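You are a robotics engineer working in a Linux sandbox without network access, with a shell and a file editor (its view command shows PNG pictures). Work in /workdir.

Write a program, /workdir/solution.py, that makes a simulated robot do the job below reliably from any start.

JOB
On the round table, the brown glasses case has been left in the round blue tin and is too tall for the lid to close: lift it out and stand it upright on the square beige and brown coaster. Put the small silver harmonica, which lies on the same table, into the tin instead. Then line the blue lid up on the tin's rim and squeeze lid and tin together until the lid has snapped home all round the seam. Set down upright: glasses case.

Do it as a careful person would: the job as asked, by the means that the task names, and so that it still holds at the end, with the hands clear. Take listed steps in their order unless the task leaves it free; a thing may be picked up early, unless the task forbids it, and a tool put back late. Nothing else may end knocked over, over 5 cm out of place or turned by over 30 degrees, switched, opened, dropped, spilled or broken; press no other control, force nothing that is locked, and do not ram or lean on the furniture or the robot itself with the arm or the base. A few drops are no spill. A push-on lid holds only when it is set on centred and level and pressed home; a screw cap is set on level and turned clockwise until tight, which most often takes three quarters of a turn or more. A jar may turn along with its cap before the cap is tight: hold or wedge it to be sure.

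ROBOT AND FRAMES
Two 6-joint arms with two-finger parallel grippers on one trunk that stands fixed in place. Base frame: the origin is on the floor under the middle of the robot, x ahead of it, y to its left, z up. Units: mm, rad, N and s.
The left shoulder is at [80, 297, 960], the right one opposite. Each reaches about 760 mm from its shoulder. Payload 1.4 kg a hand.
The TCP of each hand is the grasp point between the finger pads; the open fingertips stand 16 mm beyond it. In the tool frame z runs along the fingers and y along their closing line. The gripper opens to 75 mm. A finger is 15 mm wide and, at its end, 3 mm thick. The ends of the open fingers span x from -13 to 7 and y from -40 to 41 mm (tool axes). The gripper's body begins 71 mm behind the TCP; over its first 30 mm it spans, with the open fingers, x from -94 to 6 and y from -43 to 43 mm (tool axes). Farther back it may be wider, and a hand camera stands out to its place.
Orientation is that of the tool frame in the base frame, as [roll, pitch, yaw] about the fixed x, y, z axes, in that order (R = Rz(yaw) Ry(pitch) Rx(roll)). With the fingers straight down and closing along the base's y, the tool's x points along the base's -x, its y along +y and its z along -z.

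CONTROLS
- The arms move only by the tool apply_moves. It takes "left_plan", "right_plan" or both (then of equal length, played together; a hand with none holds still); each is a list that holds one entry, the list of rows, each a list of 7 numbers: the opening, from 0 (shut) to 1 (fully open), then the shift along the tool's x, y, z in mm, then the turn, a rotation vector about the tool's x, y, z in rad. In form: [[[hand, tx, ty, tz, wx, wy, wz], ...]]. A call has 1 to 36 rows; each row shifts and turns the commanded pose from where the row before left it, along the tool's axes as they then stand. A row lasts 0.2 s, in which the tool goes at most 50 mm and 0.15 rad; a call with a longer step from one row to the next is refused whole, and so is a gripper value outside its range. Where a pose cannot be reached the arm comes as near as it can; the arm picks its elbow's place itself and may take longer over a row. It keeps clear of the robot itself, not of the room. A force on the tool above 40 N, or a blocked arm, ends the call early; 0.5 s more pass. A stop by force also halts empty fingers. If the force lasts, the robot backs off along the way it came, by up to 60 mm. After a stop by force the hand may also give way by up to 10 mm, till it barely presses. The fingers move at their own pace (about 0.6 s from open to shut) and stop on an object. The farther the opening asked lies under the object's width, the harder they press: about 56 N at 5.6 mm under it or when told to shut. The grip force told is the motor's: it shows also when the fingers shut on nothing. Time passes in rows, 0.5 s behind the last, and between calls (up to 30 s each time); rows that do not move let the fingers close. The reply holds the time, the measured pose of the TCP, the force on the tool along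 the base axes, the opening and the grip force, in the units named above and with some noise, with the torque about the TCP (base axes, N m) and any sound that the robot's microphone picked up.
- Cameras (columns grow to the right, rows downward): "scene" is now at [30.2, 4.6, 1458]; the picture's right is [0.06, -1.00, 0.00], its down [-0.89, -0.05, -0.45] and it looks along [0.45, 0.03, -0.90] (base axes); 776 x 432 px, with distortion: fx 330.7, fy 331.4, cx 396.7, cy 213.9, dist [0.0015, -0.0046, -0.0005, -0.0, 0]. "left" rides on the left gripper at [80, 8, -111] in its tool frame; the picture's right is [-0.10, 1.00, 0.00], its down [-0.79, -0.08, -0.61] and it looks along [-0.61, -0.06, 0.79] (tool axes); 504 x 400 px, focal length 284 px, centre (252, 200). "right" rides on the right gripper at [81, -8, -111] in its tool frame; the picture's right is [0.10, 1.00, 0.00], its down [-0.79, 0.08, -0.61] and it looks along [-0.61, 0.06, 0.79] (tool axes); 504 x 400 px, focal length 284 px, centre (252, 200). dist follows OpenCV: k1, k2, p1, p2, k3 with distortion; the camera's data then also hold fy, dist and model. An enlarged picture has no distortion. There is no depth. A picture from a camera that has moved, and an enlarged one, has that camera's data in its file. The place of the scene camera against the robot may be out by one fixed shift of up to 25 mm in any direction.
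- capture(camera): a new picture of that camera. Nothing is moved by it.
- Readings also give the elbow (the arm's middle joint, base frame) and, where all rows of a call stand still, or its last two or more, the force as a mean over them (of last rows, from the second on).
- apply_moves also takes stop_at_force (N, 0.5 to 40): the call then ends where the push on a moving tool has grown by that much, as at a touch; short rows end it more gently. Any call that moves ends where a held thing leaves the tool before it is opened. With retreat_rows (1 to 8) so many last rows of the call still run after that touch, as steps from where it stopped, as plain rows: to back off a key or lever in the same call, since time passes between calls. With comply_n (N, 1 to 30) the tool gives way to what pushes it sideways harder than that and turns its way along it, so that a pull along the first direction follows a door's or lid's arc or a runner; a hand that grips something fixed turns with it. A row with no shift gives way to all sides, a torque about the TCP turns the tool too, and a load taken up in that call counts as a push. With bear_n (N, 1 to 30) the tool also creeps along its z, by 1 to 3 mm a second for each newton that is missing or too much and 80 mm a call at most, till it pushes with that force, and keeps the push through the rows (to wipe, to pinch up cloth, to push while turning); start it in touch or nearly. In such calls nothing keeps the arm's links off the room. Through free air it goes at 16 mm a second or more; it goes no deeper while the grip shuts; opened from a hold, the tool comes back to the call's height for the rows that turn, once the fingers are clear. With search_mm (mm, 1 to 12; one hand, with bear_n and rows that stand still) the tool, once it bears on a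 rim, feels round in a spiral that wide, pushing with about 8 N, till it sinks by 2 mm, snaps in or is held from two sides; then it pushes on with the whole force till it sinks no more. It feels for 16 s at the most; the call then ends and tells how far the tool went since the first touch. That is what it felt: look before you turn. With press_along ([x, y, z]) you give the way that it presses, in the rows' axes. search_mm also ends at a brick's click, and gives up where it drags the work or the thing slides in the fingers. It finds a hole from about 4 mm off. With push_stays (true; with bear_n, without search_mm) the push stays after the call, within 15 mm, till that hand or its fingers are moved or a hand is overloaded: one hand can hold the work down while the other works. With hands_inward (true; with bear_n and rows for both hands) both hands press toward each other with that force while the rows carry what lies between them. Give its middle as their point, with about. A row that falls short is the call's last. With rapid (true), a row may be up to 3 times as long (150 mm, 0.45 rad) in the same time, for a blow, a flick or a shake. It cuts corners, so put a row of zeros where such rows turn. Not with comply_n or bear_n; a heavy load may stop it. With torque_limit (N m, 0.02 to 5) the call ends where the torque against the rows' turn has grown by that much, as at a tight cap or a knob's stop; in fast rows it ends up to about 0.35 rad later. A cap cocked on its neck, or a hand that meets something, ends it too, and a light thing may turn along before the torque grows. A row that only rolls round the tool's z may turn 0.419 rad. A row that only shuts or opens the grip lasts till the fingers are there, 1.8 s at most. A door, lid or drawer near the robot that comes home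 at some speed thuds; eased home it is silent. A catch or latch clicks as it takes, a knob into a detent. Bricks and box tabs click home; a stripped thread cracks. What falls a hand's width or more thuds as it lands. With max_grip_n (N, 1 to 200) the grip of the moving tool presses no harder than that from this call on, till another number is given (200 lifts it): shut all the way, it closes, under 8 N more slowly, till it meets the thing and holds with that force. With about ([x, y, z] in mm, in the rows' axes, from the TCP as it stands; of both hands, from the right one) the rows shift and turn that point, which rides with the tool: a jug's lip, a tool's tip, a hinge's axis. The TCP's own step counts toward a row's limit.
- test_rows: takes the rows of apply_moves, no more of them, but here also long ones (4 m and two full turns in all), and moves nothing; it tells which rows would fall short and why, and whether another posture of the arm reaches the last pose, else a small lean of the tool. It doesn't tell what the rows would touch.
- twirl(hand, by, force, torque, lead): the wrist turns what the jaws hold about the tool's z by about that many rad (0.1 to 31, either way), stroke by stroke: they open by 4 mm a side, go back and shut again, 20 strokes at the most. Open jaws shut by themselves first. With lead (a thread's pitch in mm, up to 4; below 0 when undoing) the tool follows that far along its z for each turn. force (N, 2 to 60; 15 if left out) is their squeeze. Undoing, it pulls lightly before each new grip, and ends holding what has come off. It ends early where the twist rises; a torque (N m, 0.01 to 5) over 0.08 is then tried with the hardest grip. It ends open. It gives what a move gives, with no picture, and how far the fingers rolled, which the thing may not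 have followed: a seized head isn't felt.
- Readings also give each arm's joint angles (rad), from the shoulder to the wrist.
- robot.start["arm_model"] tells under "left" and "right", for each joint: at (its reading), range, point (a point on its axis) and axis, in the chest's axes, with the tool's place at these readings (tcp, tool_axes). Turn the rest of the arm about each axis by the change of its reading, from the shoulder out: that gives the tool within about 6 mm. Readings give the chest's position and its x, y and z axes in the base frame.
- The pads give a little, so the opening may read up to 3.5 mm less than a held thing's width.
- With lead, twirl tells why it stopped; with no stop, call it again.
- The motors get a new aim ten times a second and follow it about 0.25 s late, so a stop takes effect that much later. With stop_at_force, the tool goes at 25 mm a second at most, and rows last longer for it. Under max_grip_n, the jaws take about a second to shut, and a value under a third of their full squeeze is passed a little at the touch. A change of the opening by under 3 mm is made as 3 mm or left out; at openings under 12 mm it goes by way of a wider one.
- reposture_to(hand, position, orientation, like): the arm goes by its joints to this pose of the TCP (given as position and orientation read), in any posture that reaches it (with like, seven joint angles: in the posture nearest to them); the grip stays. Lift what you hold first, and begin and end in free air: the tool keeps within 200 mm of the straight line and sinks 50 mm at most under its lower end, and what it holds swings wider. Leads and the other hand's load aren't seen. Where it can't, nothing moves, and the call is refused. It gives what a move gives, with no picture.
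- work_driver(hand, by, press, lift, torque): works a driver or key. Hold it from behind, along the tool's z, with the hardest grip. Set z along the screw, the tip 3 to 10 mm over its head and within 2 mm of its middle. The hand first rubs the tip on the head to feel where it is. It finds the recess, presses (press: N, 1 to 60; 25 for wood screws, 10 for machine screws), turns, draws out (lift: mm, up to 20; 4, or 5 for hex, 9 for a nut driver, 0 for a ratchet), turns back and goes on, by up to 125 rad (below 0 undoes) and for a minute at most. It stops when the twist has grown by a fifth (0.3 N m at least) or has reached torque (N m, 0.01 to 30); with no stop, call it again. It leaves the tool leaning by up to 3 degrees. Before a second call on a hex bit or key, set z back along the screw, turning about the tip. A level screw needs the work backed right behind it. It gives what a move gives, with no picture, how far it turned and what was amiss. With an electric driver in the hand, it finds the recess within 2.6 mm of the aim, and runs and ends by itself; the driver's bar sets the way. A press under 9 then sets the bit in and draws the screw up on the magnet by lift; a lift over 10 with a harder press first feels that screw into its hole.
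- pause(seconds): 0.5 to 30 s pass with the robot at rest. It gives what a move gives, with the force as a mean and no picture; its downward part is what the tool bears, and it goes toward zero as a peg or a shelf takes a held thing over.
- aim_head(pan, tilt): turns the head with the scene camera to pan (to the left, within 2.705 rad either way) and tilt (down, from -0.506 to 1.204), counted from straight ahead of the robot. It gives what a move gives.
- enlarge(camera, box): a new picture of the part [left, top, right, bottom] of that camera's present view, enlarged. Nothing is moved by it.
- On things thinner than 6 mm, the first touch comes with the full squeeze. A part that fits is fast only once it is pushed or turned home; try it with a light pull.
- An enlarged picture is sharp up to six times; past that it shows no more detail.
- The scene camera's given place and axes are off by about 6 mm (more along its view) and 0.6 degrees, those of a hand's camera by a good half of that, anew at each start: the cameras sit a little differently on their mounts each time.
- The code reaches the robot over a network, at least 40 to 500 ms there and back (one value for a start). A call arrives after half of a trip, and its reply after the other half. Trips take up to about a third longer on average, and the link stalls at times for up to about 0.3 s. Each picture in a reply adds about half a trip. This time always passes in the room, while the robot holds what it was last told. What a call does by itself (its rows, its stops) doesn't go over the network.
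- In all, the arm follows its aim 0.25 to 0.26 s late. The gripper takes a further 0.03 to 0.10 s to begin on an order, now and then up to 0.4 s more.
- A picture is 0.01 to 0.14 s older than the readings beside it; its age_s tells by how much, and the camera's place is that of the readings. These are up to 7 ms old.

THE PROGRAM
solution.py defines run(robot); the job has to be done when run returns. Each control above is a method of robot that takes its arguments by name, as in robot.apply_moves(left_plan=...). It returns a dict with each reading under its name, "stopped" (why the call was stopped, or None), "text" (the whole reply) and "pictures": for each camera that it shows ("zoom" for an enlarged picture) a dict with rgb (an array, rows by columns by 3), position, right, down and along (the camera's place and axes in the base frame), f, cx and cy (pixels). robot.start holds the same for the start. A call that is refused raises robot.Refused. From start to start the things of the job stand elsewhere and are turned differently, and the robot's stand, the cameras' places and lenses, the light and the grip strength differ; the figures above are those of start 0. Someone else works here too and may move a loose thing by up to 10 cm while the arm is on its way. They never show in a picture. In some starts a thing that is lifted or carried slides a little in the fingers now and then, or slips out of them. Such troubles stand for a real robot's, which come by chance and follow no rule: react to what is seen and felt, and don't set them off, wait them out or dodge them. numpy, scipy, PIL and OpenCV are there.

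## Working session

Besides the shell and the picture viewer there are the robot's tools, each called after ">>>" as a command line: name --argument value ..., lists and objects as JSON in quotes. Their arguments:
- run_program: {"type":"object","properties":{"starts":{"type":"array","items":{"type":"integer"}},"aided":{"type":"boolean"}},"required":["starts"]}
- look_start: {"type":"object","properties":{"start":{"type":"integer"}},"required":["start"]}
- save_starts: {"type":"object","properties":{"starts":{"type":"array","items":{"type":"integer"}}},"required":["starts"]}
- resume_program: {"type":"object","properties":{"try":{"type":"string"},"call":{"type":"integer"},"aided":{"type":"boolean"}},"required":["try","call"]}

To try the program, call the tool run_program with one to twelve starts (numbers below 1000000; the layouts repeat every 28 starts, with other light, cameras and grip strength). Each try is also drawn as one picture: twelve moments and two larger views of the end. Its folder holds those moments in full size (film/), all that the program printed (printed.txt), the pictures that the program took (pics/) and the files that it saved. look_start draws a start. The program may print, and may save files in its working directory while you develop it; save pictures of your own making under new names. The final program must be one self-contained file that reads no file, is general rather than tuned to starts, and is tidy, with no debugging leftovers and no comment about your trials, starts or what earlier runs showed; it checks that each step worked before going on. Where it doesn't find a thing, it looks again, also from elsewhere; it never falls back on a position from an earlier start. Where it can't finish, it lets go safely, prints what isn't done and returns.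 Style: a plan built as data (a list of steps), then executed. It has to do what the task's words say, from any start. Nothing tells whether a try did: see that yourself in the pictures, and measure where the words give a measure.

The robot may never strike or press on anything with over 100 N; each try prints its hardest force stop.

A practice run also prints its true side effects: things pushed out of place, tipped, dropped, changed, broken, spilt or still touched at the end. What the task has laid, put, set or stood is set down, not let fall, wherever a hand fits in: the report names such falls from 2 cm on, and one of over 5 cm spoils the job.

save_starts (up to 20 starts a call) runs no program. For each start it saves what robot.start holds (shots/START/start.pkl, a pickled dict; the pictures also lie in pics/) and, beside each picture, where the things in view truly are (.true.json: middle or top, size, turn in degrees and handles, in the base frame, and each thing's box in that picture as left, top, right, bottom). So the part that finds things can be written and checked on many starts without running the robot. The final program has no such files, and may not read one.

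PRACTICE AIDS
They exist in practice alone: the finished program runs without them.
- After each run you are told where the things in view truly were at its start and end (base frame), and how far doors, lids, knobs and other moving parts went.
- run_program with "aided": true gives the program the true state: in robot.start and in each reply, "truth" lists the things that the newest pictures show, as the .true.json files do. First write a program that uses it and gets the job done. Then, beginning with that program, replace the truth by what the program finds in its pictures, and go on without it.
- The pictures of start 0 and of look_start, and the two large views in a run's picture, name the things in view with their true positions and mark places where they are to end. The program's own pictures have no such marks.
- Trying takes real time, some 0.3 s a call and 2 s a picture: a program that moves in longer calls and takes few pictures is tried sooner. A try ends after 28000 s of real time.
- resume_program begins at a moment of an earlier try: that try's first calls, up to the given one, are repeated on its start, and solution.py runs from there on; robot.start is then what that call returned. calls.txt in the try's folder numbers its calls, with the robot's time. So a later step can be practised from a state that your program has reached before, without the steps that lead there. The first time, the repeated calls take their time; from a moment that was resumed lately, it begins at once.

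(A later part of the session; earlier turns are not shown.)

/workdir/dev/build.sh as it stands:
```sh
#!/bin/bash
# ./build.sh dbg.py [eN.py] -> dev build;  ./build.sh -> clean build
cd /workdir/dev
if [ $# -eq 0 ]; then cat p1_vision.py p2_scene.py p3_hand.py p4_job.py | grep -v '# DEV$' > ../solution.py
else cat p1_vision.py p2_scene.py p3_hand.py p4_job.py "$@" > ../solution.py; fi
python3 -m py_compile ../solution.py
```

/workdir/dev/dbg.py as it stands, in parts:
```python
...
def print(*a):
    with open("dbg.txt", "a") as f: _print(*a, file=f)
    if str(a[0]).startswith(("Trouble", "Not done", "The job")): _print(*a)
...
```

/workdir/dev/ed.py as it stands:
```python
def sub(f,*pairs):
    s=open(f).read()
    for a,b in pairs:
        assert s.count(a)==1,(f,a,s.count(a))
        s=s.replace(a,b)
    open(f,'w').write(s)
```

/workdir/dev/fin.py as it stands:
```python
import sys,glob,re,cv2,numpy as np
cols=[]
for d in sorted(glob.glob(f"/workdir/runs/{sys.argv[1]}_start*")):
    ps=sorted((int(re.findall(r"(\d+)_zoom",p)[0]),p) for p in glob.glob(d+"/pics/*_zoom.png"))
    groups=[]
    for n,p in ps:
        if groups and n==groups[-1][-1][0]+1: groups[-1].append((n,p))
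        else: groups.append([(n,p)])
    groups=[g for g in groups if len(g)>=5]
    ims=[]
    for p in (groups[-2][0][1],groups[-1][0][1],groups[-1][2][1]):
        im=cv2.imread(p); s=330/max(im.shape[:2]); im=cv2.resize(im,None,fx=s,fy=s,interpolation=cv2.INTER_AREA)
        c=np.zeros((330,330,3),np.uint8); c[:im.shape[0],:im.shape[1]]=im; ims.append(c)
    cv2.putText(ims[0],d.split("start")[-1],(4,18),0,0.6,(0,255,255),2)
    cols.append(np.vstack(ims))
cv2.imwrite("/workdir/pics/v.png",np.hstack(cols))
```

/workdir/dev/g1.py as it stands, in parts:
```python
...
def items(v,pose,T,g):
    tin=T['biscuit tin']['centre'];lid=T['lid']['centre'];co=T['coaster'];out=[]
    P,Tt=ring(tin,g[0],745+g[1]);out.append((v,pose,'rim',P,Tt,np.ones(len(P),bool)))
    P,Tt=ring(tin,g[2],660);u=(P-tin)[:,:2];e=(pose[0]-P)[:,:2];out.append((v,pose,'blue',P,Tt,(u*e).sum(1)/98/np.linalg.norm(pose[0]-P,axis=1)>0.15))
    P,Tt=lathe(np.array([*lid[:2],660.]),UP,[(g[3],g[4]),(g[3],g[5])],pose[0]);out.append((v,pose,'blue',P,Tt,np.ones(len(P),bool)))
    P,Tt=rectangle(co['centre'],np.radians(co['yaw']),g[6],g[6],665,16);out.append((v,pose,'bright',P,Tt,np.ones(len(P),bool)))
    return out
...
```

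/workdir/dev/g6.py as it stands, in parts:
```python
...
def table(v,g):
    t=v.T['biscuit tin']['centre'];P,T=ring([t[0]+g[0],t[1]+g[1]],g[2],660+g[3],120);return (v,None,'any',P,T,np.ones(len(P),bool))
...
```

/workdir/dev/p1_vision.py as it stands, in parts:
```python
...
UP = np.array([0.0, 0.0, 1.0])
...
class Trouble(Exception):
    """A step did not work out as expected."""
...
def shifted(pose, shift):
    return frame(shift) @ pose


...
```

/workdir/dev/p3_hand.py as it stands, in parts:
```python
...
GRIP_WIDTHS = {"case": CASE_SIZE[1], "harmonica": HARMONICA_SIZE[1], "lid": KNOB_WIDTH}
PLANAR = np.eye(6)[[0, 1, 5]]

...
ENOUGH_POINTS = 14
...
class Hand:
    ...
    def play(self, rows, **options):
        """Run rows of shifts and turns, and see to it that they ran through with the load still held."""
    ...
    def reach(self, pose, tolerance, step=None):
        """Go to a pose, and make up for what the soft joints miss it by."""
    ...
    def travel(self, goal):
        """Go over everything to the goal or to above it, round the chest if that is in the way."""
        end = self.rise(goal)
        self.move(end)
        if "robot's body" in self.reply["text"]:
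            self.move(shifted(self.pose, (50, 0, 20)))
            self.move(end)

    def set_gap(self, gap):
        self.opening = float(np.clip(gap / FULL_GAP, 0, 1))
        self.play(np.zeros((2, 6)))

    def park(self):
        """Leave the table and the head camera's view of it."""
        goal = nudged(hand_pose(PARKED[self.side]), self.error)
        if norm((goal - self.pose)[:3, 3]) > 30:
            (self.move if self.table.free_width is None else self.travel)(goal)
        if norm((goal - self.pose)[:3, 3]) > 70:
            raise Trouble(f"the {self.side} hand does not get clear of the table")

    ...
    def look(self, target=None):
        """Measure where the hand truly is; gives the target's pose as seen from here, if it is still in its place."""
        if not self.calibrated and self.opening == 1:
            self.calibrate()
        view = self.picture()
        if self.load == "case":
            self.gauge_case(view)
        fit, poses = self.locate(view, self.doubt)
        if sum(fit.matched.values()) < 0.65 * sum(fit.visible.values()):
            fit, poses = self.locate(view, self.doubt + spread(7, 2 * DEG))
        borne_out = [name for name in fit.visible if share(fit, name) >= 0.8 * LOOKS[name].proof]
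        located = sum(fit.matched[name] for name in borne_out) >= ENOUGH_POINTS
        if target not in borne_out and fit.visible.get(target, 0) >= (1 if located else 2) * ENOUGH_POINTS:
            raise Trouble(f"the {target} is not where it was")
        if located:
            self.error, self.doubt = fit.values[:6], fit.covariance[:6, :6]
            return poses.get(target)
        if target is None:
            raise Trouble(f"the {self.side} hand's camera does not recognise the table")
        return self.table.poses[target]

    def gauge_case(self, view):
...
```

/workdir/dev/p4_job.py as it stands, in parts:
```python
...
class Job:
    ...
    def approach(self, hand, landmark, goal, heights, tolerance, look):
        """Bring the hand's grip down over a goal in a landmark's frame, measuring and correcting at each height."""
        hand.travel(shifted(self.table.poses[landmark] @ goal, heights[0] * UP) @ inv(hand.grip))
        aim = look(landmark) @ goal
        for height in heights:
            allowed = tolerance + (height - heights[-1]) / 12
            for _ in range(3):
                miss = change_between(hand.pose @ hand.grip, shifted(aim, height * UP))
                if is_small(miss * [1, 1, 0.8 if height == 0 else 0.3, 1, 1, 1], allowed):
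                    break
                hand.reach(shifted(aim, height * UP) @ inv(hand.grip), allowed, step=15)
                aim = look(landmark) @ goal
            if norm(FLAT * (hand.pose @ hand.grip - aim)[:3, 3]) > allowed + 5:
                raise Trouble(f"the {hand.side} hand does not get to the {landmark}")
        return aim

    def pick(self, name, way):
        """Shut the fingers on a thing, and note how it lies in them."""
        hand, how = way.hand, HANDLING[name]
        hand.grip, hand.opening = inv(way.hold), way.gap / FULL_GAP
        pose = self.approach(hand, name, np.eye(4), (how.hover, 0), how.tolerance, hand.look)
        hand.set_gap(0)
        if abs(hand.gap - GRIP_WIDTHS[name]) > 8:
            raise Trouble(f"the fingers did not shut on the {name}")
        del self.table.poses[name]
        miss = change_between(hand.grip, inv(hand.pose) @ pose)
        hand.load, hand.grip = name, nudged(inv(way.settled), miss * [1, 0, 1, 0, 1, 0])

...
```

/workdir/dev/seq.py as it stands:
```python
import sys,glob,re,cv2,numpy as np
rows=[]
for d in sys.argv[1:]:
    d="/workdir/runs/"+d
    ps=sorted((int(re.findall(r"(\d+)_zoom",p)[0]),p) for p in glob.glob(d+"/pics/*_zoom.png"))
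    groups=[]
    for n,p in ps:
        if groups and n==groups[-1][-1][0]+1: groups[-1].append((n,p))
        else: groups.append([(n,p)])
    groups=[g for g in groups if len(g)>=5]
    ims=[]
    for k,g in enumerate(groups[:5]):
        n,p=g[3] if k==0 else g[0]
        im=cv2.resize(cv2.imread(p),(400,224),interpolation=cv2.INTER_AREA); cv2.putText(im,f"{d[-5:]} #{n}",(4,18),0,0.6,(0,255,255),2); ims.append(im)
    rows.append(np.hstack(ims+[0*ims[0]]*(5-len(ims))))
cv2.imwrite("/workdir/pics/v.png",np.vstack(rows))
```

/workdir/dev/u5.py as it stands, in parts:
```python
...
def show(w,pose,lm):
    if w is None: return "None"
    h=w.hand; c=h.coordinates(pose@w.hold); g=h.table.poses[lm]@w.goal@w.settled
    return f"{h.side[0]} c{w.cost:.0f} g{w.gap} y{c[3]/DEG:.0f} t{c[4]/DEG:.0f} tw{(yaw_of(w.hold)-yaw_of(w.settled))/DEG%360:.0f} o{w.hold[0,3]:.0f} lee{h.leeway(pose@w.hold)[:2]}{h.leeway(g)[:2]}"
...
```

View /workdir/pics/v.png

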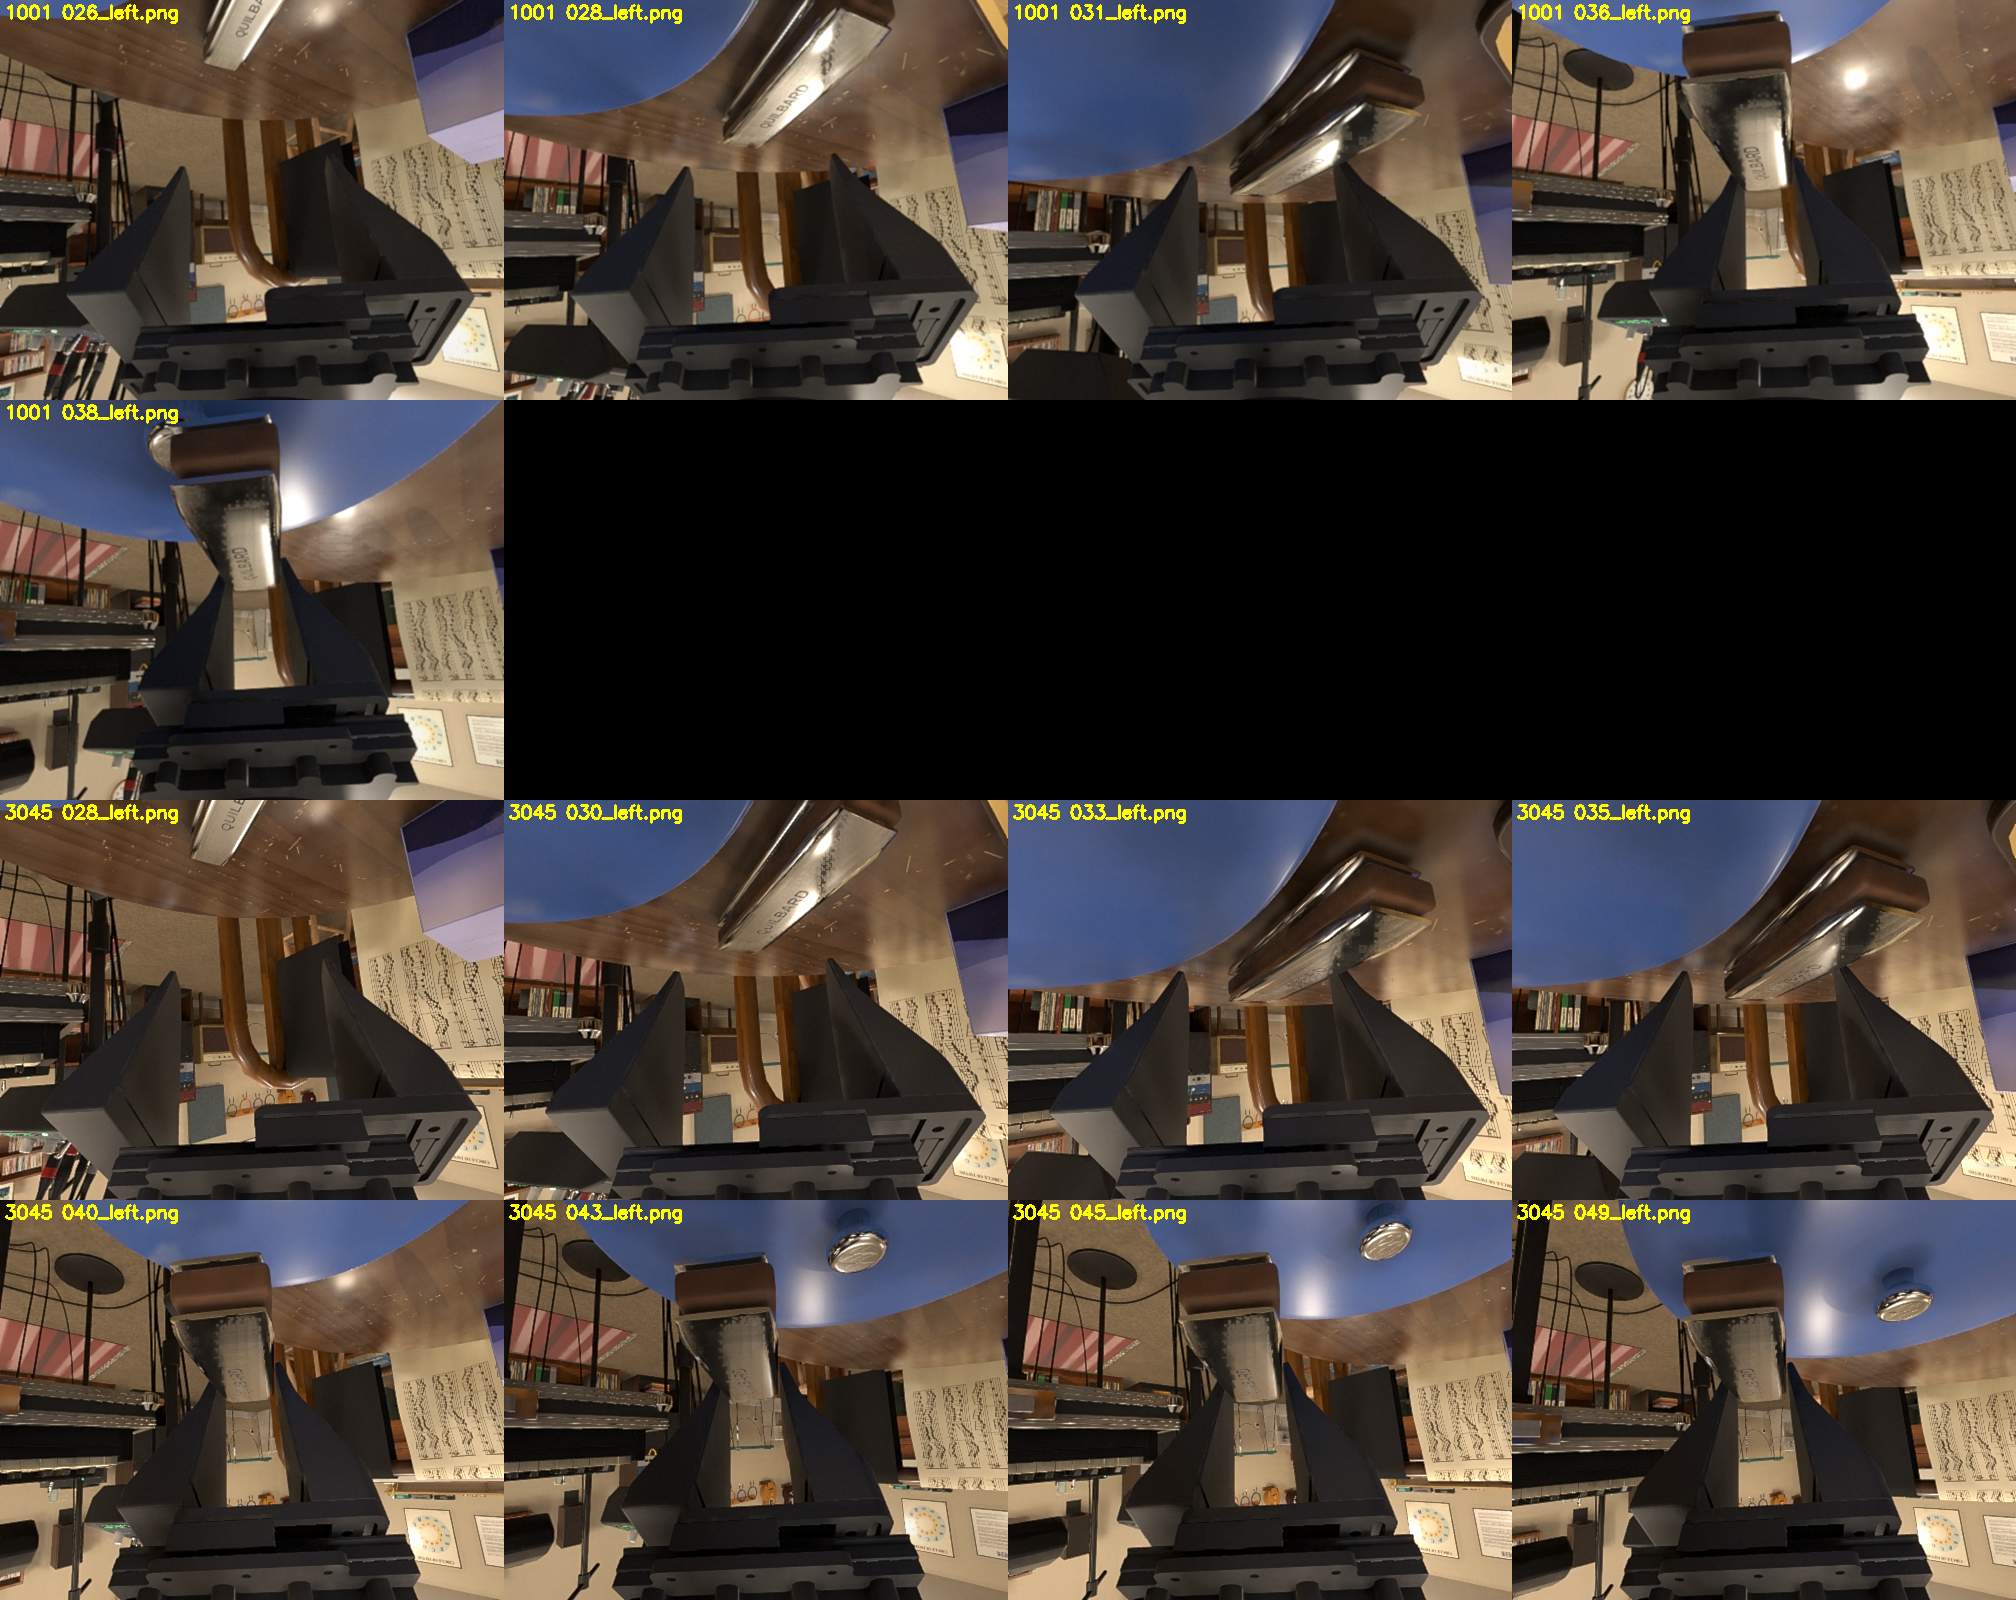

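```bash
cd /workdir/dev && cp ../solution.py bak/solution_run023.py && ./build.sh dbg.py; cat lg.py
```

```text
import sys,pickle,numpy as np
np.set_printoptions(precision=1, suppress=True, linewidth=200)
L=pickle.load(open(f"/workdir/runs/{sys.argv[1]}/log.pkl","rb"))
a,b=int(sys.argv[2]),int(sys.argv[3])
names=sys.argv[4:]
for i,(n,k,r,T) in enumerate(L,1):
    if not a<=i<=b: continue
    tr=" ".join(f"{m[:4]}{np.array(T[m]['centre'])}/{T[m]['tilt']}" for m in T if any(x in m for x in names))
    if n=="apply_moves":
        h="left" if "left_plan" in k else "right"
        rows=np.array(k[h+"_plan"][0])
        print(i,f"t{r['time_s']:.0f}",h[0],len(rows),"op%.2f"%rows[0,0],"sum",rows[:,1:4].sum(0),"p",np.array(r[h+"_position"]),"F",np.array(r[h+"_contact_force"]),"gap",r[h+"_finger_gap"],(r["stopped"] or "")[:60],r.get("heard") or "",tr)
    else: print(i,n,k.get("camera",""),tr)
```

>>> run_program --starts '[1001,3045]' --aided true

```text
start 1001: the program ran to its end; ended at 194 s after 141 calls; force stops 0; side effects: none; picture: runs/024_start1001/film.png
truly, at the start (base frame, mm): glasses case middle [480.0, 230.0, 709.0], turned 90.0 degrees; coaster middle [615.0, 120.0, 662.0], turned 90.0 degrees; harmonica middle [578.0, 7.0, 670.0], turned 102.0 degrees; biscuit tin top [480.0, 230.0, 664.0], turned 90.0 degrees; biscuit tin middle [480.0, 230.0, 702.0], turned 90.0 degrees; controller piano seventh d key middle [340.0, 519.0, 758.0], slid to -0.0 (shut 0.0, open 10.0); controller piano seventh c key middle [314.0, 517.0, 758.0], slid to -0.0 (shut 0.0, open 10.0); controller piano sixth b key middle [295.0, 514.0, 758.0], slid to -0.0 (shut 0.0, open 10.0); controller piano seventh e key middle [365.0, 521.0, 758.0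], slid to -0.0 (shut 0.0, open 10.0); controller piano seventh f key middle [385.0, 521.0, 758.0], slid to -0.0 (shut 0.0, open 10.0); controller piano sixth a key middle [270.0, 512.0, 758.0], slid to -0.0 (shut 0.0, open 10.0); controller piano seventh g key middle [410.0, 524.0, 758.0], slid to -0.0 (shut 0.0, open 10.0); controller piano sixth g key middle [245.0, 509.0, 758.0], slid to -0.0 (shut 0.0, open 10.0); controller piano seventh a key middle [435.0, 526.0, 758.0], slid to -0.0 (shut 0.0, open 10.0); controller piano seventh c sharp key middle [323.0, 552.0, 770.0], slid to -0.0 (shut 0.0, open 10.0); controller piano seventh d sharp key middle [351.0, 554.0, 770.0], slid to -0.0 (shut 0.0, open 10.0)
truly, at the end (base frame, mm): glasses case middle [622.0, 118.0, 710.0], turned -180.0 degrees; coaster middle [615.0, 120.0, 662.0], turned 90.0 degrees; biscuit tin middle [480.0, 230.0, 702.0], turned 90.0 degrees; controller piano sixth g key middle [245.0, 509.0, 758.0], slid to -0.0 (shut 0.0, open 10.0); controller piano sixth f key middle [220.0, 507.0, 758.0], slid to -0.0 (shut 0.0, open 10.0); controller piano sixth a key middle [270.0, 512.0, 758.0], slid to -0.0 (shut 0.0, open 10.0); controller piano sixth f sharp key middle [228.0, 543.0, 770.0], slid to -0.0 (shut 0.0, open 10.0); controller piano sixth e key middle [201.0, 507.0, 758.0], slid to -0.0 (shut 0.0, open 10.0); controller piano sixth g sharp key middle [255.0, 545.0, 770.0], slid to -0.0 (shut 0.0, open 10.0); controller piano sixth b key middle [295.0, 514.0, 758.0], slid to -0.0 (shut 0.0, open 10.0); controller piano sixth a sharp key middle [281.0, 548.0, 770.0], slid to -0.0 (shut 0.0, open 10.0); controller piano sixth d sharp key middle [186.0, 539.0, 770.0], slid to -0.0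 (shut 0.0, open 10.0); controller piano sixth d key middle [175.0, 505.0, 758.0], slid to -0.0 (shut 0.0, open 10.0); controller piano seventh c key middle [314.0, 517.0, 758.0], slid to -0.0 (shut 0.0, open 10.0); controller piano sixth c sharp key middle [159.0, 537.0, 770.0], slid to -0.0 (shut 0.0, open 10.0); controller piano seventh c sharp key middle [323.0, 552.0, 770.0], slid to -0.0 (shut 0.0, open 10.0)
truly, parts that move: controller piano seventh d key slides from 0 (shut) to 10 (open) mm: -0 at the start, -0 to -0 on the way, -0 at the end; controller piano seventh c key slides from 0 (shut) to 10 (open) mm: -0 at the start, -0 to -0 on the way, -0 at the end; controller piano sixth b key slides from 0 (shut) to 10 (open) mm: -0 at the start, -0 to -0 on the way, -0 at the end; controller piano seventh e key slides from 0 (shut) to 10 (open) mm: -0 at the start, -0 to -0 on the way, -0 at the end; controller piano seventh f key slides from 0 (shut) to 10 (open) mm: -0 at the start, -0 to -0 on the way, -0 at the end; controller piano sixth a key slides from 0 (shut) to 10 (open) mm: -0 at the start, -0 to -0 on the way, -0 at the end; controller piano seventh g key slides from 0 (shut) to 10 (open) mm: -0 at the start, -0 to -0 on the way, -0 at the end; controller piano sixth g key slides from 0 (shut) to 10 (open) mm: -0 at the start, -0 to -0 on the way, -0 at the end
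The job is done.

start 3045: the program ran to its end; ended at 265 s after 149 calls; force stops 0; side effects: none; picture: runs/024_start3045/film.png
truly, at the start (base frame, mm): glasses case middle [480.0, 230.0, 709.0], turned 90.0 degrees; coaster middle [615.0, 120.0, 662.0], turned 90.0 degrees; harmonica middle [578.0, 7.0, 670.0], turned 102.0 degrees; biscuit tin top [480.0, 230.0, 664.0], turned 90.0 degrees; biscuit tin middle [480.0, 230.0, 702.0], turned 90.0 degrees; lid middle [440.0, 20.0, 677.0], turned 90.0 degrees; controller piano sixth a key middle [270.0, 512.0, 758.0], slid to -0.0 (shut 0.0, open 10.0); controller piano sixth b key middle [295.0, 514.0, 758.0], slid to -0.0 (shut 0.0, open 10.0); controller piano sixth g key middle [245.0, 509.0, 758.0], slid to -0.0 (shut 0.0, open 10.0); controller piano seventh c key middle [314.0, 517.0, 758.0], slid to -0.0 (shut 0.0, open 10.0); controller piano sixth f key middle [220.0, 507.0, 758.0], slid to -0.0 (shut 0.0, open 10.0); controller piano seventh d key middle [340.0, 519.0, 758.0], slid to -0.0 (shut 0.0, open 10.0); controller piano sixth e key middle [201.0, 507.0, 758.0], slid to -0.0 (shut 0.0, open 10.0); controller piano seventh e key middle [365.0, 521.0, 758.0], slid to -0.0 (shut 0.0, open 10.0); controller piano sixth a sharp key middle [281.0, 548.0, 770.0], slid to -0.0 (shut 0.0, open 10.0); controller piano sixth d key middle [175.0, 505.0, 758.0], slid to -0.0 (shut 0.0, open 10.0)
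truly, at the end (base frame, mm): glasses case middle [617.0, 120.0, 710.0], turned 180.0 degrees; coaster middle [615.0, 120.0, 662.0], turned 90.0 degrees; biscuit tin middle [480.0, 230.0, 702.0], turned 90.0 degrees; controller piano sixth g key middle [245.0, 509.0, 758.0], slid to -0.0 (shut 0.0, open 10.0); controller piano sixth f key middle [220.0, 507.0, 758.0], slid to -0.0 (shut 0.0, open 10.0); controller piano sixth a key middle [270.0, 512.0, 758.0], slid to -0.0 (shut 0.0, open 10.0); controller piano sixth f sharp key middle [228.0, 543.0, 770.0], slid to -0.0 (shut 0.0, open 10.0); controller piano sixth e key middle [201.0, 507.0, 758.0], slid to -0.0 (shut 0.0, open 10.0); controller piano sixth g sharp key middle [255.0, 545.0, 770.0], slid to -0.0 (shut 0.0, open 10.0); controller piano sixth b key middle [295.0, 514.0, 758.0], slid to -0.0 (shut 0.0, open 10.0); controller piano sixth a sharp key middle [281.0, 548.0, 770.0], slid to -0.0 (shut 0.0, open 10.0); controller piano sixth d sharp key middle [186.0, 539.0, 770.0], slid to -0.0 (shut 0.0, open 10.0); controller piano sixth d key middle [175.0, 505.0, 758.0], slid to -0.0 (shut 0.0, open 10.0); controller piano seventh c key middle [314.0, 517.0, 758.0], slid to -0.0 (shut 0.0, open 10.0); controller piano sixth c sharp key middle [159.0, 537.0, 770.0], slid to -0.0 (shut 0.0, open 10.0); controller piano seventh c sharp key middle [323.0, 552.0, 770.0], slid to -0.0 (shut 0.0, open 10.0)
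truly, parts that move: controller piano sixth a key slides from 0 (shut) to 10 (open) mm: -0 at the start, -0 to -0 on the way, -0 at the end; controller piano sixth b key slides from 0 (shut) to 10 (open) mm: -0 at the start, -0 to -0 on the way, -0 at the end; controller piano sixth g key slides from 0 (shut) to 10 (open) mm: -0 at the start, -0 to -0 on the way, -0 at the end; controller piano seventh c key slides from 0 (shut) to 10 (open) mm: -0 at the start, -0 to -0 on the way, -0 at the end; controller piano sixth f key slides from 0 (shut) to 10 (open) mm: -0 at the start, -0 to -0 on the way, -0 at the end; controller piano seventh d key slides from 0 (shut) to 10 (open) mm: -0 at the start, -0 to -0 on the way, -0 at the end; controller piano sixth e key slides from 0 (shut) to 10 (open) mm: -0 at the start, -0 to -0 on the way, -0 at the end; controller piano seventh e key slides from 0 (shut) to 10 (open) mm: -0 at the start, -0 to -0 on the way, -0 at the end
Trouble: the harmonica is not where it was
The job is done.
```

```bash
cd /workdir/dev && for s in 1001 3045; do sed -n 7,20p ../runs/024_start$s/dbg.txt | cut -c1-210; done; python3 lg.py 024_start1001 21 40 lid harm | cut -c1-220;  python3 slide.py 024 | grep -v slid
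```

```text
Next: bring the harmonica within easy reach of the tin
PICK harmonica left cost 106 gap 74 [585.1  -5.1 694.5 -47.   40.   -0. ] off [-25.5   2.6  20.6] goal [-37.3 -44.4  17.5] 140 twist 30 leeway [ 39.1 240.1   0.2] [157.2 124.8  -0.1]
 look#4 l [588.9   2.1 779.6 -46.4  40.6   0.9] err [ 5.1 19.7 10.6  0.7  0.6  0. ] lid6/6 tab17/20 har19/19
 look#5 l [582.4  -3.7 725.4 -47.6  39.7   0.1] err [ 4.9 20.3 11.1  0.7  0.6  0.1] lid15/15 tab14/18 coa4/4 har35/36
 look#6 l [583.8  -5.6 694.4 -47.5  39.5  -0.1] err [ 4.2 20.3 11.6  0.8  0.7  0. ] lid18/18 tab11/13 coa2/3 har29/33
    gripped gap 27.4 grip change [ 1.5  0.  -0.8  0.  -0.  -0. ]
 look#7 l [430.1 -26.5 775.8 -40.1  40.2   0.4] err [ 4.1 20.5 11.2  0.9  0.8  0.1] lid0/18 tab9/14
 look#8 l [446.6 -25.3 787.6 -39.7  37.5   1.6] err [20.6 21.7 23.   3.5  2.2  0.5] lid10/17 tab10/15
 look#9 l [430.3 -27.8 751.5 -40.5  39.7  -0.2] err [23.1 21.7 19.6  3.3  2.2  0. ] lid12/21 tab9/12
 look#10 l [447.8 -21.  741.6 -41.2  42.2  -0.6] err [40.6 28.5  9.7  1.3  0.6 -0.6] lid22/22 tab8/12
 look#11 l [428.1 -28.3 759.  -39.3  41.1  -0.3] err [40.4 29.9  9.7  1.2  0.8 -0.1] lid19/19 tab11/14
 look#12 l [427.  -24.8 730.2 -38.   40.5  -0.5] err [38.9 33.8 12.4  0.5  0.6  1.8] lid23/23 tab7/11
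SURVEY#13 tin [485.5 243.6 673.9] lid [ -72.4 -219.9    0. ] -0 coa [ 134.9 -110.1    0. ] -0 cas [0.8 0.6 4. ] 91 har [-107.7 -270.9   17. ] 139 missing []
   TRUE tin [480. 230. 660.] lid [ -72. -220.    0.] 90/0 coa [ 135. -110.    0.] 90/0 cas [0. 0. 4.] 90/0 har [-106. -270.   16.] 139/4
Next: bring the harmonica within easy reach of the tin
PICK harmonica left cost 106 gap 74 [577.2 -14.6 693.  -46.3  40.   -0. ] off [-25.5   2.6  20.6] goal [-37.3 -44.4  17.5] 140 twist 30 leeway [ 39.5 241.4   0.2] [157.6 127.1  -0. ]
 look#4 l [586.3  -4.5 783.3 -45.7  40.9   0.9] err [-2.   9.7  8.8  0.8  1.1  0.6] tab17/19 lid2/2 har16/16
 look#5 l [574.4 -13.1 720.  -46.6  39.5  -0.1] err [-1.9 12.   8.9  0.7  1.   1. ] tab10/16 lid15/15 har7/36 coa4/4
 look#6 l [574.1 -14.7 720.3 -46.9  38.9   0.3] err [-2.2 10.4  9.2  1.4  1.1  0.7] tab11/17 lid15/15 har8/36 coa2/2
Trouble: the harmonica is not where it was
SURVEY#7 tin [475.  233.4 672.4] lid [ -38.5 -210.4    0. ] 0 coa [ 135.7 -109.     0. ] 0 cas [0.9 0.6 4. ] 91 har [ 153.8 -297.9    0. ] 103 missing []
   TRUE tin [480. 230. 660.] lid [ -40. -210.    0.] 90/0 coa [ 135. -110.    0.] 90/0 cas [0. 0. 4.] 90/0 har [ 152. -298.    0.] 103/0
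Next: bring the harmonica within easy reach of the tin
PICK harmonica right cost 156 gap 74 [627.1 -70.4 691.8  73.1  50.   -0. ] off [-5.3  3.1 19.4] goal [ -0.  -58.   17.5] 0 twist -30 leeway [ 16.7 350.   -0.8] [201.6  95.7   0.6]
 look#8 r [620.6 -72.2 744.3  73.9  48.6   1.6] err [-2.4  1.1 12.7 -0.6  1.3  0.6] lid17/17 cas5/5 tab8/14 tin44/45 coa36/40 har36/36
 look#9 r [625.2 -69.9 720.8  73.5  49.9   0.2] err [-3.3  1.5 12.  -0.6  1.1  0.5] lid13/13 cas1/1 tab11/13 tin23/40 coa32/36 har35/36
 look#10 r [628.  -70.7 690.7  73.5  50.3  -0.1] err [-3.7  1.5 11.6 -0.5  1.3  0.6] lid10/11 tab13/19 tin16/32 coa6/22 har30/33
 look#11 r [628.  -70.2 690.5  73.6  50.3  -0. ] err [-3.7  2.  11.4 -0.5  1.3  0.7] lid10/11 tab13/19 tin16/32 coa6/22 har31/33
21 t31 l 25 op0.99 sum [-328.9 -277.   410.5] p [583.8 -17.6 769. ] F [-7.   4.3  0.3] gap 75.0   harm[578.   7. 670.]/0 lid[440.  20. 677.]/0
22 capture left harm[578.   7. 670.]/0 lid[440.  20. 677.]/0
23 t33 l 9 op0.99 sum [34.1 -8.5 43.3] p [577.5 -24.  714.3] F [-4.9  3.8  3.3] gap 75.0   harm[578.   7. 670.]/0 lid[440.  20. 677.]/0
24 capture left harm[578.   7. 670.]/0 lid[440.  20. 677.]/0
25 t36 l 7 op0.99 sum [18.1  1.4 25.1] p [579.6 -25.9 682.8] F [-10.3   7.1   4.3] gap 75.0   harm[578.   7. 670.]/0 lid[440.  20. 677.]/0
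26 capture left harm[578.   7. 670.]/0 lid[440.  20. 677.]/0
27 t37 l 2 op0.00 sum [0. 0. 0.] p [581.8 -27.1 683.3] F [0.8 0.1 1. ] gap 27.4   harm[564.  -1. 671.]/0 lid[408.  10. 677.]/0
28 t39 l 8 op0.00 sum [-65.3   1.8 -66.2] p [581.  -26.2 755.4] F [-1.7  0.8 -3. ] gap 27.4   harm[562.   0. 742.]/1 lid[408.  10. 677.]/0
29 t42 l 12 op0.00 sum [  69.4 -123.7  -68.7] p [426.  -47.  764.6] F [ 4.  -1.5 -4.8] gap 27.4   harm[407. -23. 751.]/1 lid[408.  10. 677.]/0
30 capture left harm[407. -23. 751.]/1 lid[408.  10. 677.]/0
31 t45 l 7 op0.00 sum [ 43.3 -15.   20.5] p [407.2 -49.5 731.9] F [-0.4 -0.2  2.1] gap 27.4   harm[389. -26. 718.]/3 lid[408.  10. 677.]/0
32 capture left harm[389. -26. 718.]/3 lid[408.  10. 677.]/0
33 t47 l 6 op0.00 sum [-15.4 -18.  -24.5] p [387.7 -58.2 749.3] F [ 4.2 -3.2 -3.7] gap 27.4   harm[369. -35. 735.]/1 lid[408.  10. 677.]/0
34 capture left harm[369. -35. 735.]/1 lid[408.  10. 677.]/0
35 t49 l 7 op0.00 sum [29.5  3.4 30.1] p [384.9 -54.8 715.4] F [-1.4  2.8  2. ] gap 27.4   harm[365. -32. 703.]/1 lid[408.  10. 677.]/0
36 t51 l 5 op0.00 sum [-4.6 -0.7  1. ] p [388.1 -58.6 717.8] F [-2.9  2.9  1.7] gap 27.4   harm[369. -36. 704.]/0 lid[408.  10. 677.]/0
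37 capture left harm[369. -36. 704.]/0 lid[408.  10. 677.]/0
38 t53 l 9 op0.00 sum [ 8.8  0.7 14.7] p [391.4 -60.5 701.8] F [-3.1  2.2  2.8] gap 27.4   harm[372. -37. 689.]/0 lid[408.  10. 677.]/0
39 t55 l 6 op0.00 sum [ 2.6 -0.   3. ] p [392.5 -62.5 702.4] F [-2.8  3.   3.3] gap 27.4   harm[374. -39. 689.]/1 lid[408.  10. 677.]/0
40 t57 l 2 op0.69 sum [0. 0. 0.] p [392.4 -62.7 702.8] F [-0.3  0.2 -0.5] gap 52.4   harm[374. -40. 688.]/4 lid[408.  10. 677.]/0
024_start1001
    c27 MOVED harm [-14.  -8.   1.]
    c27 MOVED lid [-32. -10.   0.]
024_start3045
    c23 MOVED harm [ 54. -75.   0.]
```

```bash
cd /workdir/dev; python3 - <<'E'
import glob,re
proof=dict(tab=.4,lid=.6,tin=.6,coa=.55,cas=.58,har=.55)
n=0
for f in sorted(glob.glob("/workdir/runs/0[12]?_start*/dbg.txt")):
    if int(f[14:17])<18: continue
    L=open(f).read().split("\n"); k=0; what=""
    for i,l in enumerate(L):
        if l.startswith("PICK"): k=0; what="pick "+l.split()[1]
        elif "gripped" in l: k=0; what=what.replace("pick","place")
        elif l.startswith("SURVEY"): what="survey"
        elif l.startswith(" look") and what!="place lid":
            d={a:(int(b),int(c)) for a,b,c in re.findall(r"([a-z]{3})(\d+)/(\d+)",l)}
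            m=sum(v[0] for v in d.values()); v=sum(v[1] for v in d.values())
            good=sum(b for a,(b,c) in d.items() if b/max(c,1)>=.8*proof[a]); n+=1
            if good<18 : print(f[14:27],what,k,good,d)
            k+=1
print(n)
E
```

```text
019_start26/d place harmonica 2 15 {'tin': (10, 10), 'tab': (5, 5)}
020_start27/d pick harmonica 0 0 {}
020_start27/d pick harmonica 1 0 {}
020_start28/d place case 0 9 {'tab': (9, 9)}
020_start32/d place harmonica 2 12 {'tin': (11, 11), 'tab': (1, 2)}
021_start38/d place case 0 11 {'tab': (11, 13), 'coa': (4, 14)}
021_start38/d place case 1 11 {'tab': (11, 13), 'coa': (4, 14)}
021_start38/d place case 0 11 {'tab': (11, 12), 'coa': (2, 12)}
021_start38/d place case 1 9 {'tab': (9, 12), 'coa': (3, 7)}
021_start61/d place harmonica 2 16 {'cas': (3, 3), 'tin': (10, 10), 'tab': (3, 3)}
024_start1001 place harmonica 0 9 {'lid': (0, 18), 'tab': (9, 14)}
913
```

```bash
cd /workdir/dev && python3 - <<'E'
from ed import sub
sub("p3_hand.py",
("""        located = sum(fit.matched[name] for name in borne_out) >= ENOUGH_POINTS
        if target not in borne_out and fit.visible.get(target, 0) >= (1 if located else 2) * ENOUGH_POINTS:
            raise Trouble(f"the {target} is not where it was")
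        if located:
            self.error, self.doubt = fit.values[:6], fit.covariance[:6, :6]
            return poses.get(target)
        if target is None:
            raise Trouble(f"the {self.side} hand's camera does not recognise the table")
        return self.table.poses[target]
""","""        if sum(fit.matched[name] for name in borne_out) >= ENOUGH_POINTS:
            self.error, self.doubt = fit.values[:6], fit.covariance[:6, :6]
        elif target:
            poses = self.table.poses
        else:
            raise Trouble(f"the {self.side} hand's camera does not recognise the table")
        if target not in borne_out and fit.visible.get(target, 0) >= ENOUGH_POINTS:
            raise Trouble(f"the {target} is not where it was")
        return poses.get(target)
"""),
("""    def park(self):
""","""    def shut(self):
        \"\"\"Close the fingers gently, so that they flick nothing away, and then grip firmly.\"\"\"
        self.opening = 0.0
        for force in (GENTLE_GRIP, FULL_GRIP):
            self.play(np.zeros((2, 6)), max_grip_n=force)

    def park(self):
"""),
("""PLANAR = np.eye(6)""","""GENTLE_GRIP, FULL_GRIP = 6, 200
PLANAR = np.eye(6)"""))
sub("p4_job.py",
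("""        hand.travel(shifted(self.table.poses[landmark] @ goal, heights[0] * UP) @ inv(hand.grip))
        aim = look(landmark) @ goal
""","""        above = shifted(self.table.poses[landmark] @ goal, heights[0] * UP) @ inv(hand.grip)
        hand.travel(above)
        try:
            aim = look(landmark) @ goal
        except Trouble:  # From high up only a corner of the landmark may show.
            hand.reach(above, 10, step=15)
            aim = look(landmark) @ goal
"""),
("        hand.set_gap(0)\n","        hand.shut()\n"))
E
./build.sh dbg.py
```

```text
(no output)
```

>>> run_program --starts '[1001]' --aided true

```text
start 1001: the program ran to its end; ended at 205 s after 146 calls; force stops 0; side effects: none; picture: runs/025_start1001/film.png
truly, at the start (base frame, mm): glasses case middle [480.0, 230.0, 709.0], turned 90.0 degrees; coaster middle [615.0, 120.0, 662.0], turned 90.0 degrees; harmonica middle [578.0, 7.0, 670.0], turned 102.0 degrees; biscuit tin top [480.0, 230.0, 664.0], turned 90.0 degrees; biscuit tin middle [480.0, 230.0, 702.0], turned 90.0 degrees; controller piano seventh d key middle [340.0, 519.0, 758.0], slid to -0.0 (shut 0.0, open 10.0); controller piano seventh c key middle [314.0, 517.0, 758.0], slid to -0.0 (shut 0.0, open 10.0); controller piano sixth b key middle [295.0, 514.0, 758.0], slid to -0.0 (shut 0.0, open 10.0); controller piano seventh e key middle [365.0, 521.0, 758.0], slid to -0.0 (shut 0.0, open 10.0); controller piano seventh f key middle [385.0, 521.0, 758.0], slid to -0.0 (shut 0.0, open 10.0); controller piano sixth a key middle [270.0, 512.0, 758.0], slid to -0.0 (shut 0.0, open 10.0); controller piano seventh g key middle [410.0, 524.0, 758.0], slid to -0.0 (shut 0.0, open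 10.0); controller piano sixth g key middle [245.0, 509.0, 758.0], slid to -0.0 (shut 0.0, open 10.0); controller piano seventh a key middle [435.0, 526.0, 758.0], slid to -0.0 (shut 0.0, open 10.0); controller piano seventh c sharp key middle [323.0, 552.0, 770.0], slid to -0.0 (shut 0.0, open 10.0); controller piano seventh d sharp key middle [351.0, 554.0, 770.0], slid to -0.0 (shut 0.0, open 10.0)
truly, at the end (base frame, mm): glasses case middle [614.0, 119.0, 710.0], turned 180.0 degrees; coaster middle [615.0, 120.0, 662.0], turned 90.0 degrees; biscuit tin middle [481.0, 231.0, 702.0], turned 90.0 degrees; controller piano sixth g key middle [245.0, 509.0, 758.0], slid to -0.0 (shut 0.0, open 10.0); controller piano sixth f key middle [220.0, 507.0, 758.0], slid to -0.0 (shut 0.0, open 10.0); controller piano sixth a key middle [270.0, 512.0, 758.0], slid to -0.0 (shut 0.0, open 10.0); controller piano sixth f sharp key middle [228.0, 543.0, 770.0], slid to -0.0 (shut 0.0, open 10.0); controller piano sixth g sharp key middle [255.0, 545.0, 770.0], slid to -0.0 (shut 0.0, open 10.0); controller piano sixth e key middle [201.0, 507.0, 758.0], slid to -0.0 (shut 0.0, open 10.0); controller piano sixth b key middle [295.0, 514.0, 758.0], slid to -0.0 (shut 0.0, open 10.0); controller piano sixth a sharp key middle [281.0, 548.0, 770.0], slid to -0.0 (shut 0.0, open 10.0); controller piano sixth d sharp key middle [186.0, 539.0, 770.0], slid to -0.0 (shut 0.0, open 10.0); controller piano sixth d key middle [175.0, 505.0, 758.0], slid to -0.0 (shut 0.0, open 10.0); controller piano seventh c key middle [314.0, 517.0, 758.0], slid to -0.0 (shut 0.0, open 10.0); controller piano sixth c sharp key middle [159.0, 537.0, 770.0], slid to -0.0 (shut 0.0, open 10.0); controller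 piano seventh c sharp key middle [323.0, 552.0, 770.0], slid to -0.0 (shut 0.0, open 10.0)
truly, parts that move: controller piano seventh d key slides from 0 (shut) to 10 (open) mm: -0 at the start, -0 to -0 on the way, -0 at the end; controller piano seventh c key slides from 0 (shut) to 10 (open) mm: -0 at the start, -0 to -0 on the way, -0 at the end; controller piano sixth b key slides from 0 (shut) to 10 (open) mm: -0 at the start, -0 to -0 on the way, -0 at the end; controller piano seventh e key slides from 0 (shut) to 10 (open) mm: -0 at the start, -0 to -0 on the way, -0 at the end; controller piano seventh f key slides from 0 (shut) to 10 (open) mm: -0 at the start, -0 to -0 on the way, -0 at the end; controller piano sixth a key slides from 0 (shut) to 10 (open) mm: -0 at the start, -0 to -0 on the way, -0 at the end; controller piano seventh g key slides from 0 (shut) to 10 (open) mm: -0 at the start, -0 to -0 on the way, -0 at the end; controller piano sixth g key slides from 0 (shut) to 10 (open) mm: -0 at the start, -0 to -0 on the way, -0 at the end
The job is done.
```

```bash
cd /workdir/dev && python3 lg.py 025_start1001 25 31 lid harm | cut -c1-220; python3 slide.py 025 | grep -v slid; grep gripped ../runs/025_start1001/dbg.txt; python3 - <<'E'
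import pickle
L=pickle.load(open("/workdir/runs/025_start1001/log.pkl","rb"))
for i,(n,k,r,T) in enumerate(L):
    if "max_grip_n" in k: print(i+1,k["max_grip_n"],round(r["time_s"]-L[i-1][2]["time_s"],1),r["left_finger_gap"],r["left_grasp_force"],r["stopped"])
E
```

```text
25 t35 l 6 op0.99 sum [15.2  6.6 22.9] p [581.8 -24.5 683.3] F [-6.6  3.9  1.8] gap 75.0   harm[578.   7. 670.]/0 lid[440.  20. 677.]/0
26 capture left harm[578.   7. 670.]/0 lid[440.  20. 677.]/0
27 t39 l 2 op0.00 sum [0. 0. 0.] p [586.4 -26.8 685.4] F [ 2.7 -0.7  1.1] gap 29.7   harm[565.   9. 671.]/1 lid[426.  14. 677.]/0
28 t40 l 2 op0.00 sum [0. 0. 0.] p [585.8 -25.7 684.9] F [-4.6  1.7  1.9] gap 27.4   harm[563.   7. 671.]/1 lid[415.   9. 677.]/0
29 t42 l 8 op0.00 sum [-64.8   2.5 -64.4] p [584.5 -25.5 755.9] F [ 4.  -2.6 -2.2] gap 27.4   harm[560.   7. 741.]/1 lid[415.   9. 677.]/0
30 t45 l 12 op0.00 sum [  68.4 -128.5  -68.2] p [427.6 -48.9 762.5] F [ 3.8 -2.5 -2.8] gap 27.4   harm[402. -18. 747.]/1 lid[415.   9. 677.]/0
31 capture left harm[402. -18. 747.]/1 lid[415.   9. 677.]/0
025_start1001
    c27 MOVED harm [-13.   2.   1.]
    c27 MOVED lid [-14.  -6.   0.]
    c28 MOVED lid [-11.  -5.   0.]
    gripped gap 27.4 grip change [ 4.1  0.  -0.4  0.   0.3  0. ]
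    gripped gap 43.4 grip change [ 0.9  0.  -0.9 -0.   0.3 -0. ]
    gripped gap 27.7 grip change [-0.3  0.  -2.5  0.  -0.1 -0. ]
    gripped gap 20.2 grip change [ 0.2  0.  -2.7 -0.   0.1  0. ]Traceback (most recent call last):
  File "<stdin>", line 4, in <module>
KeyError: 'time_s'
```

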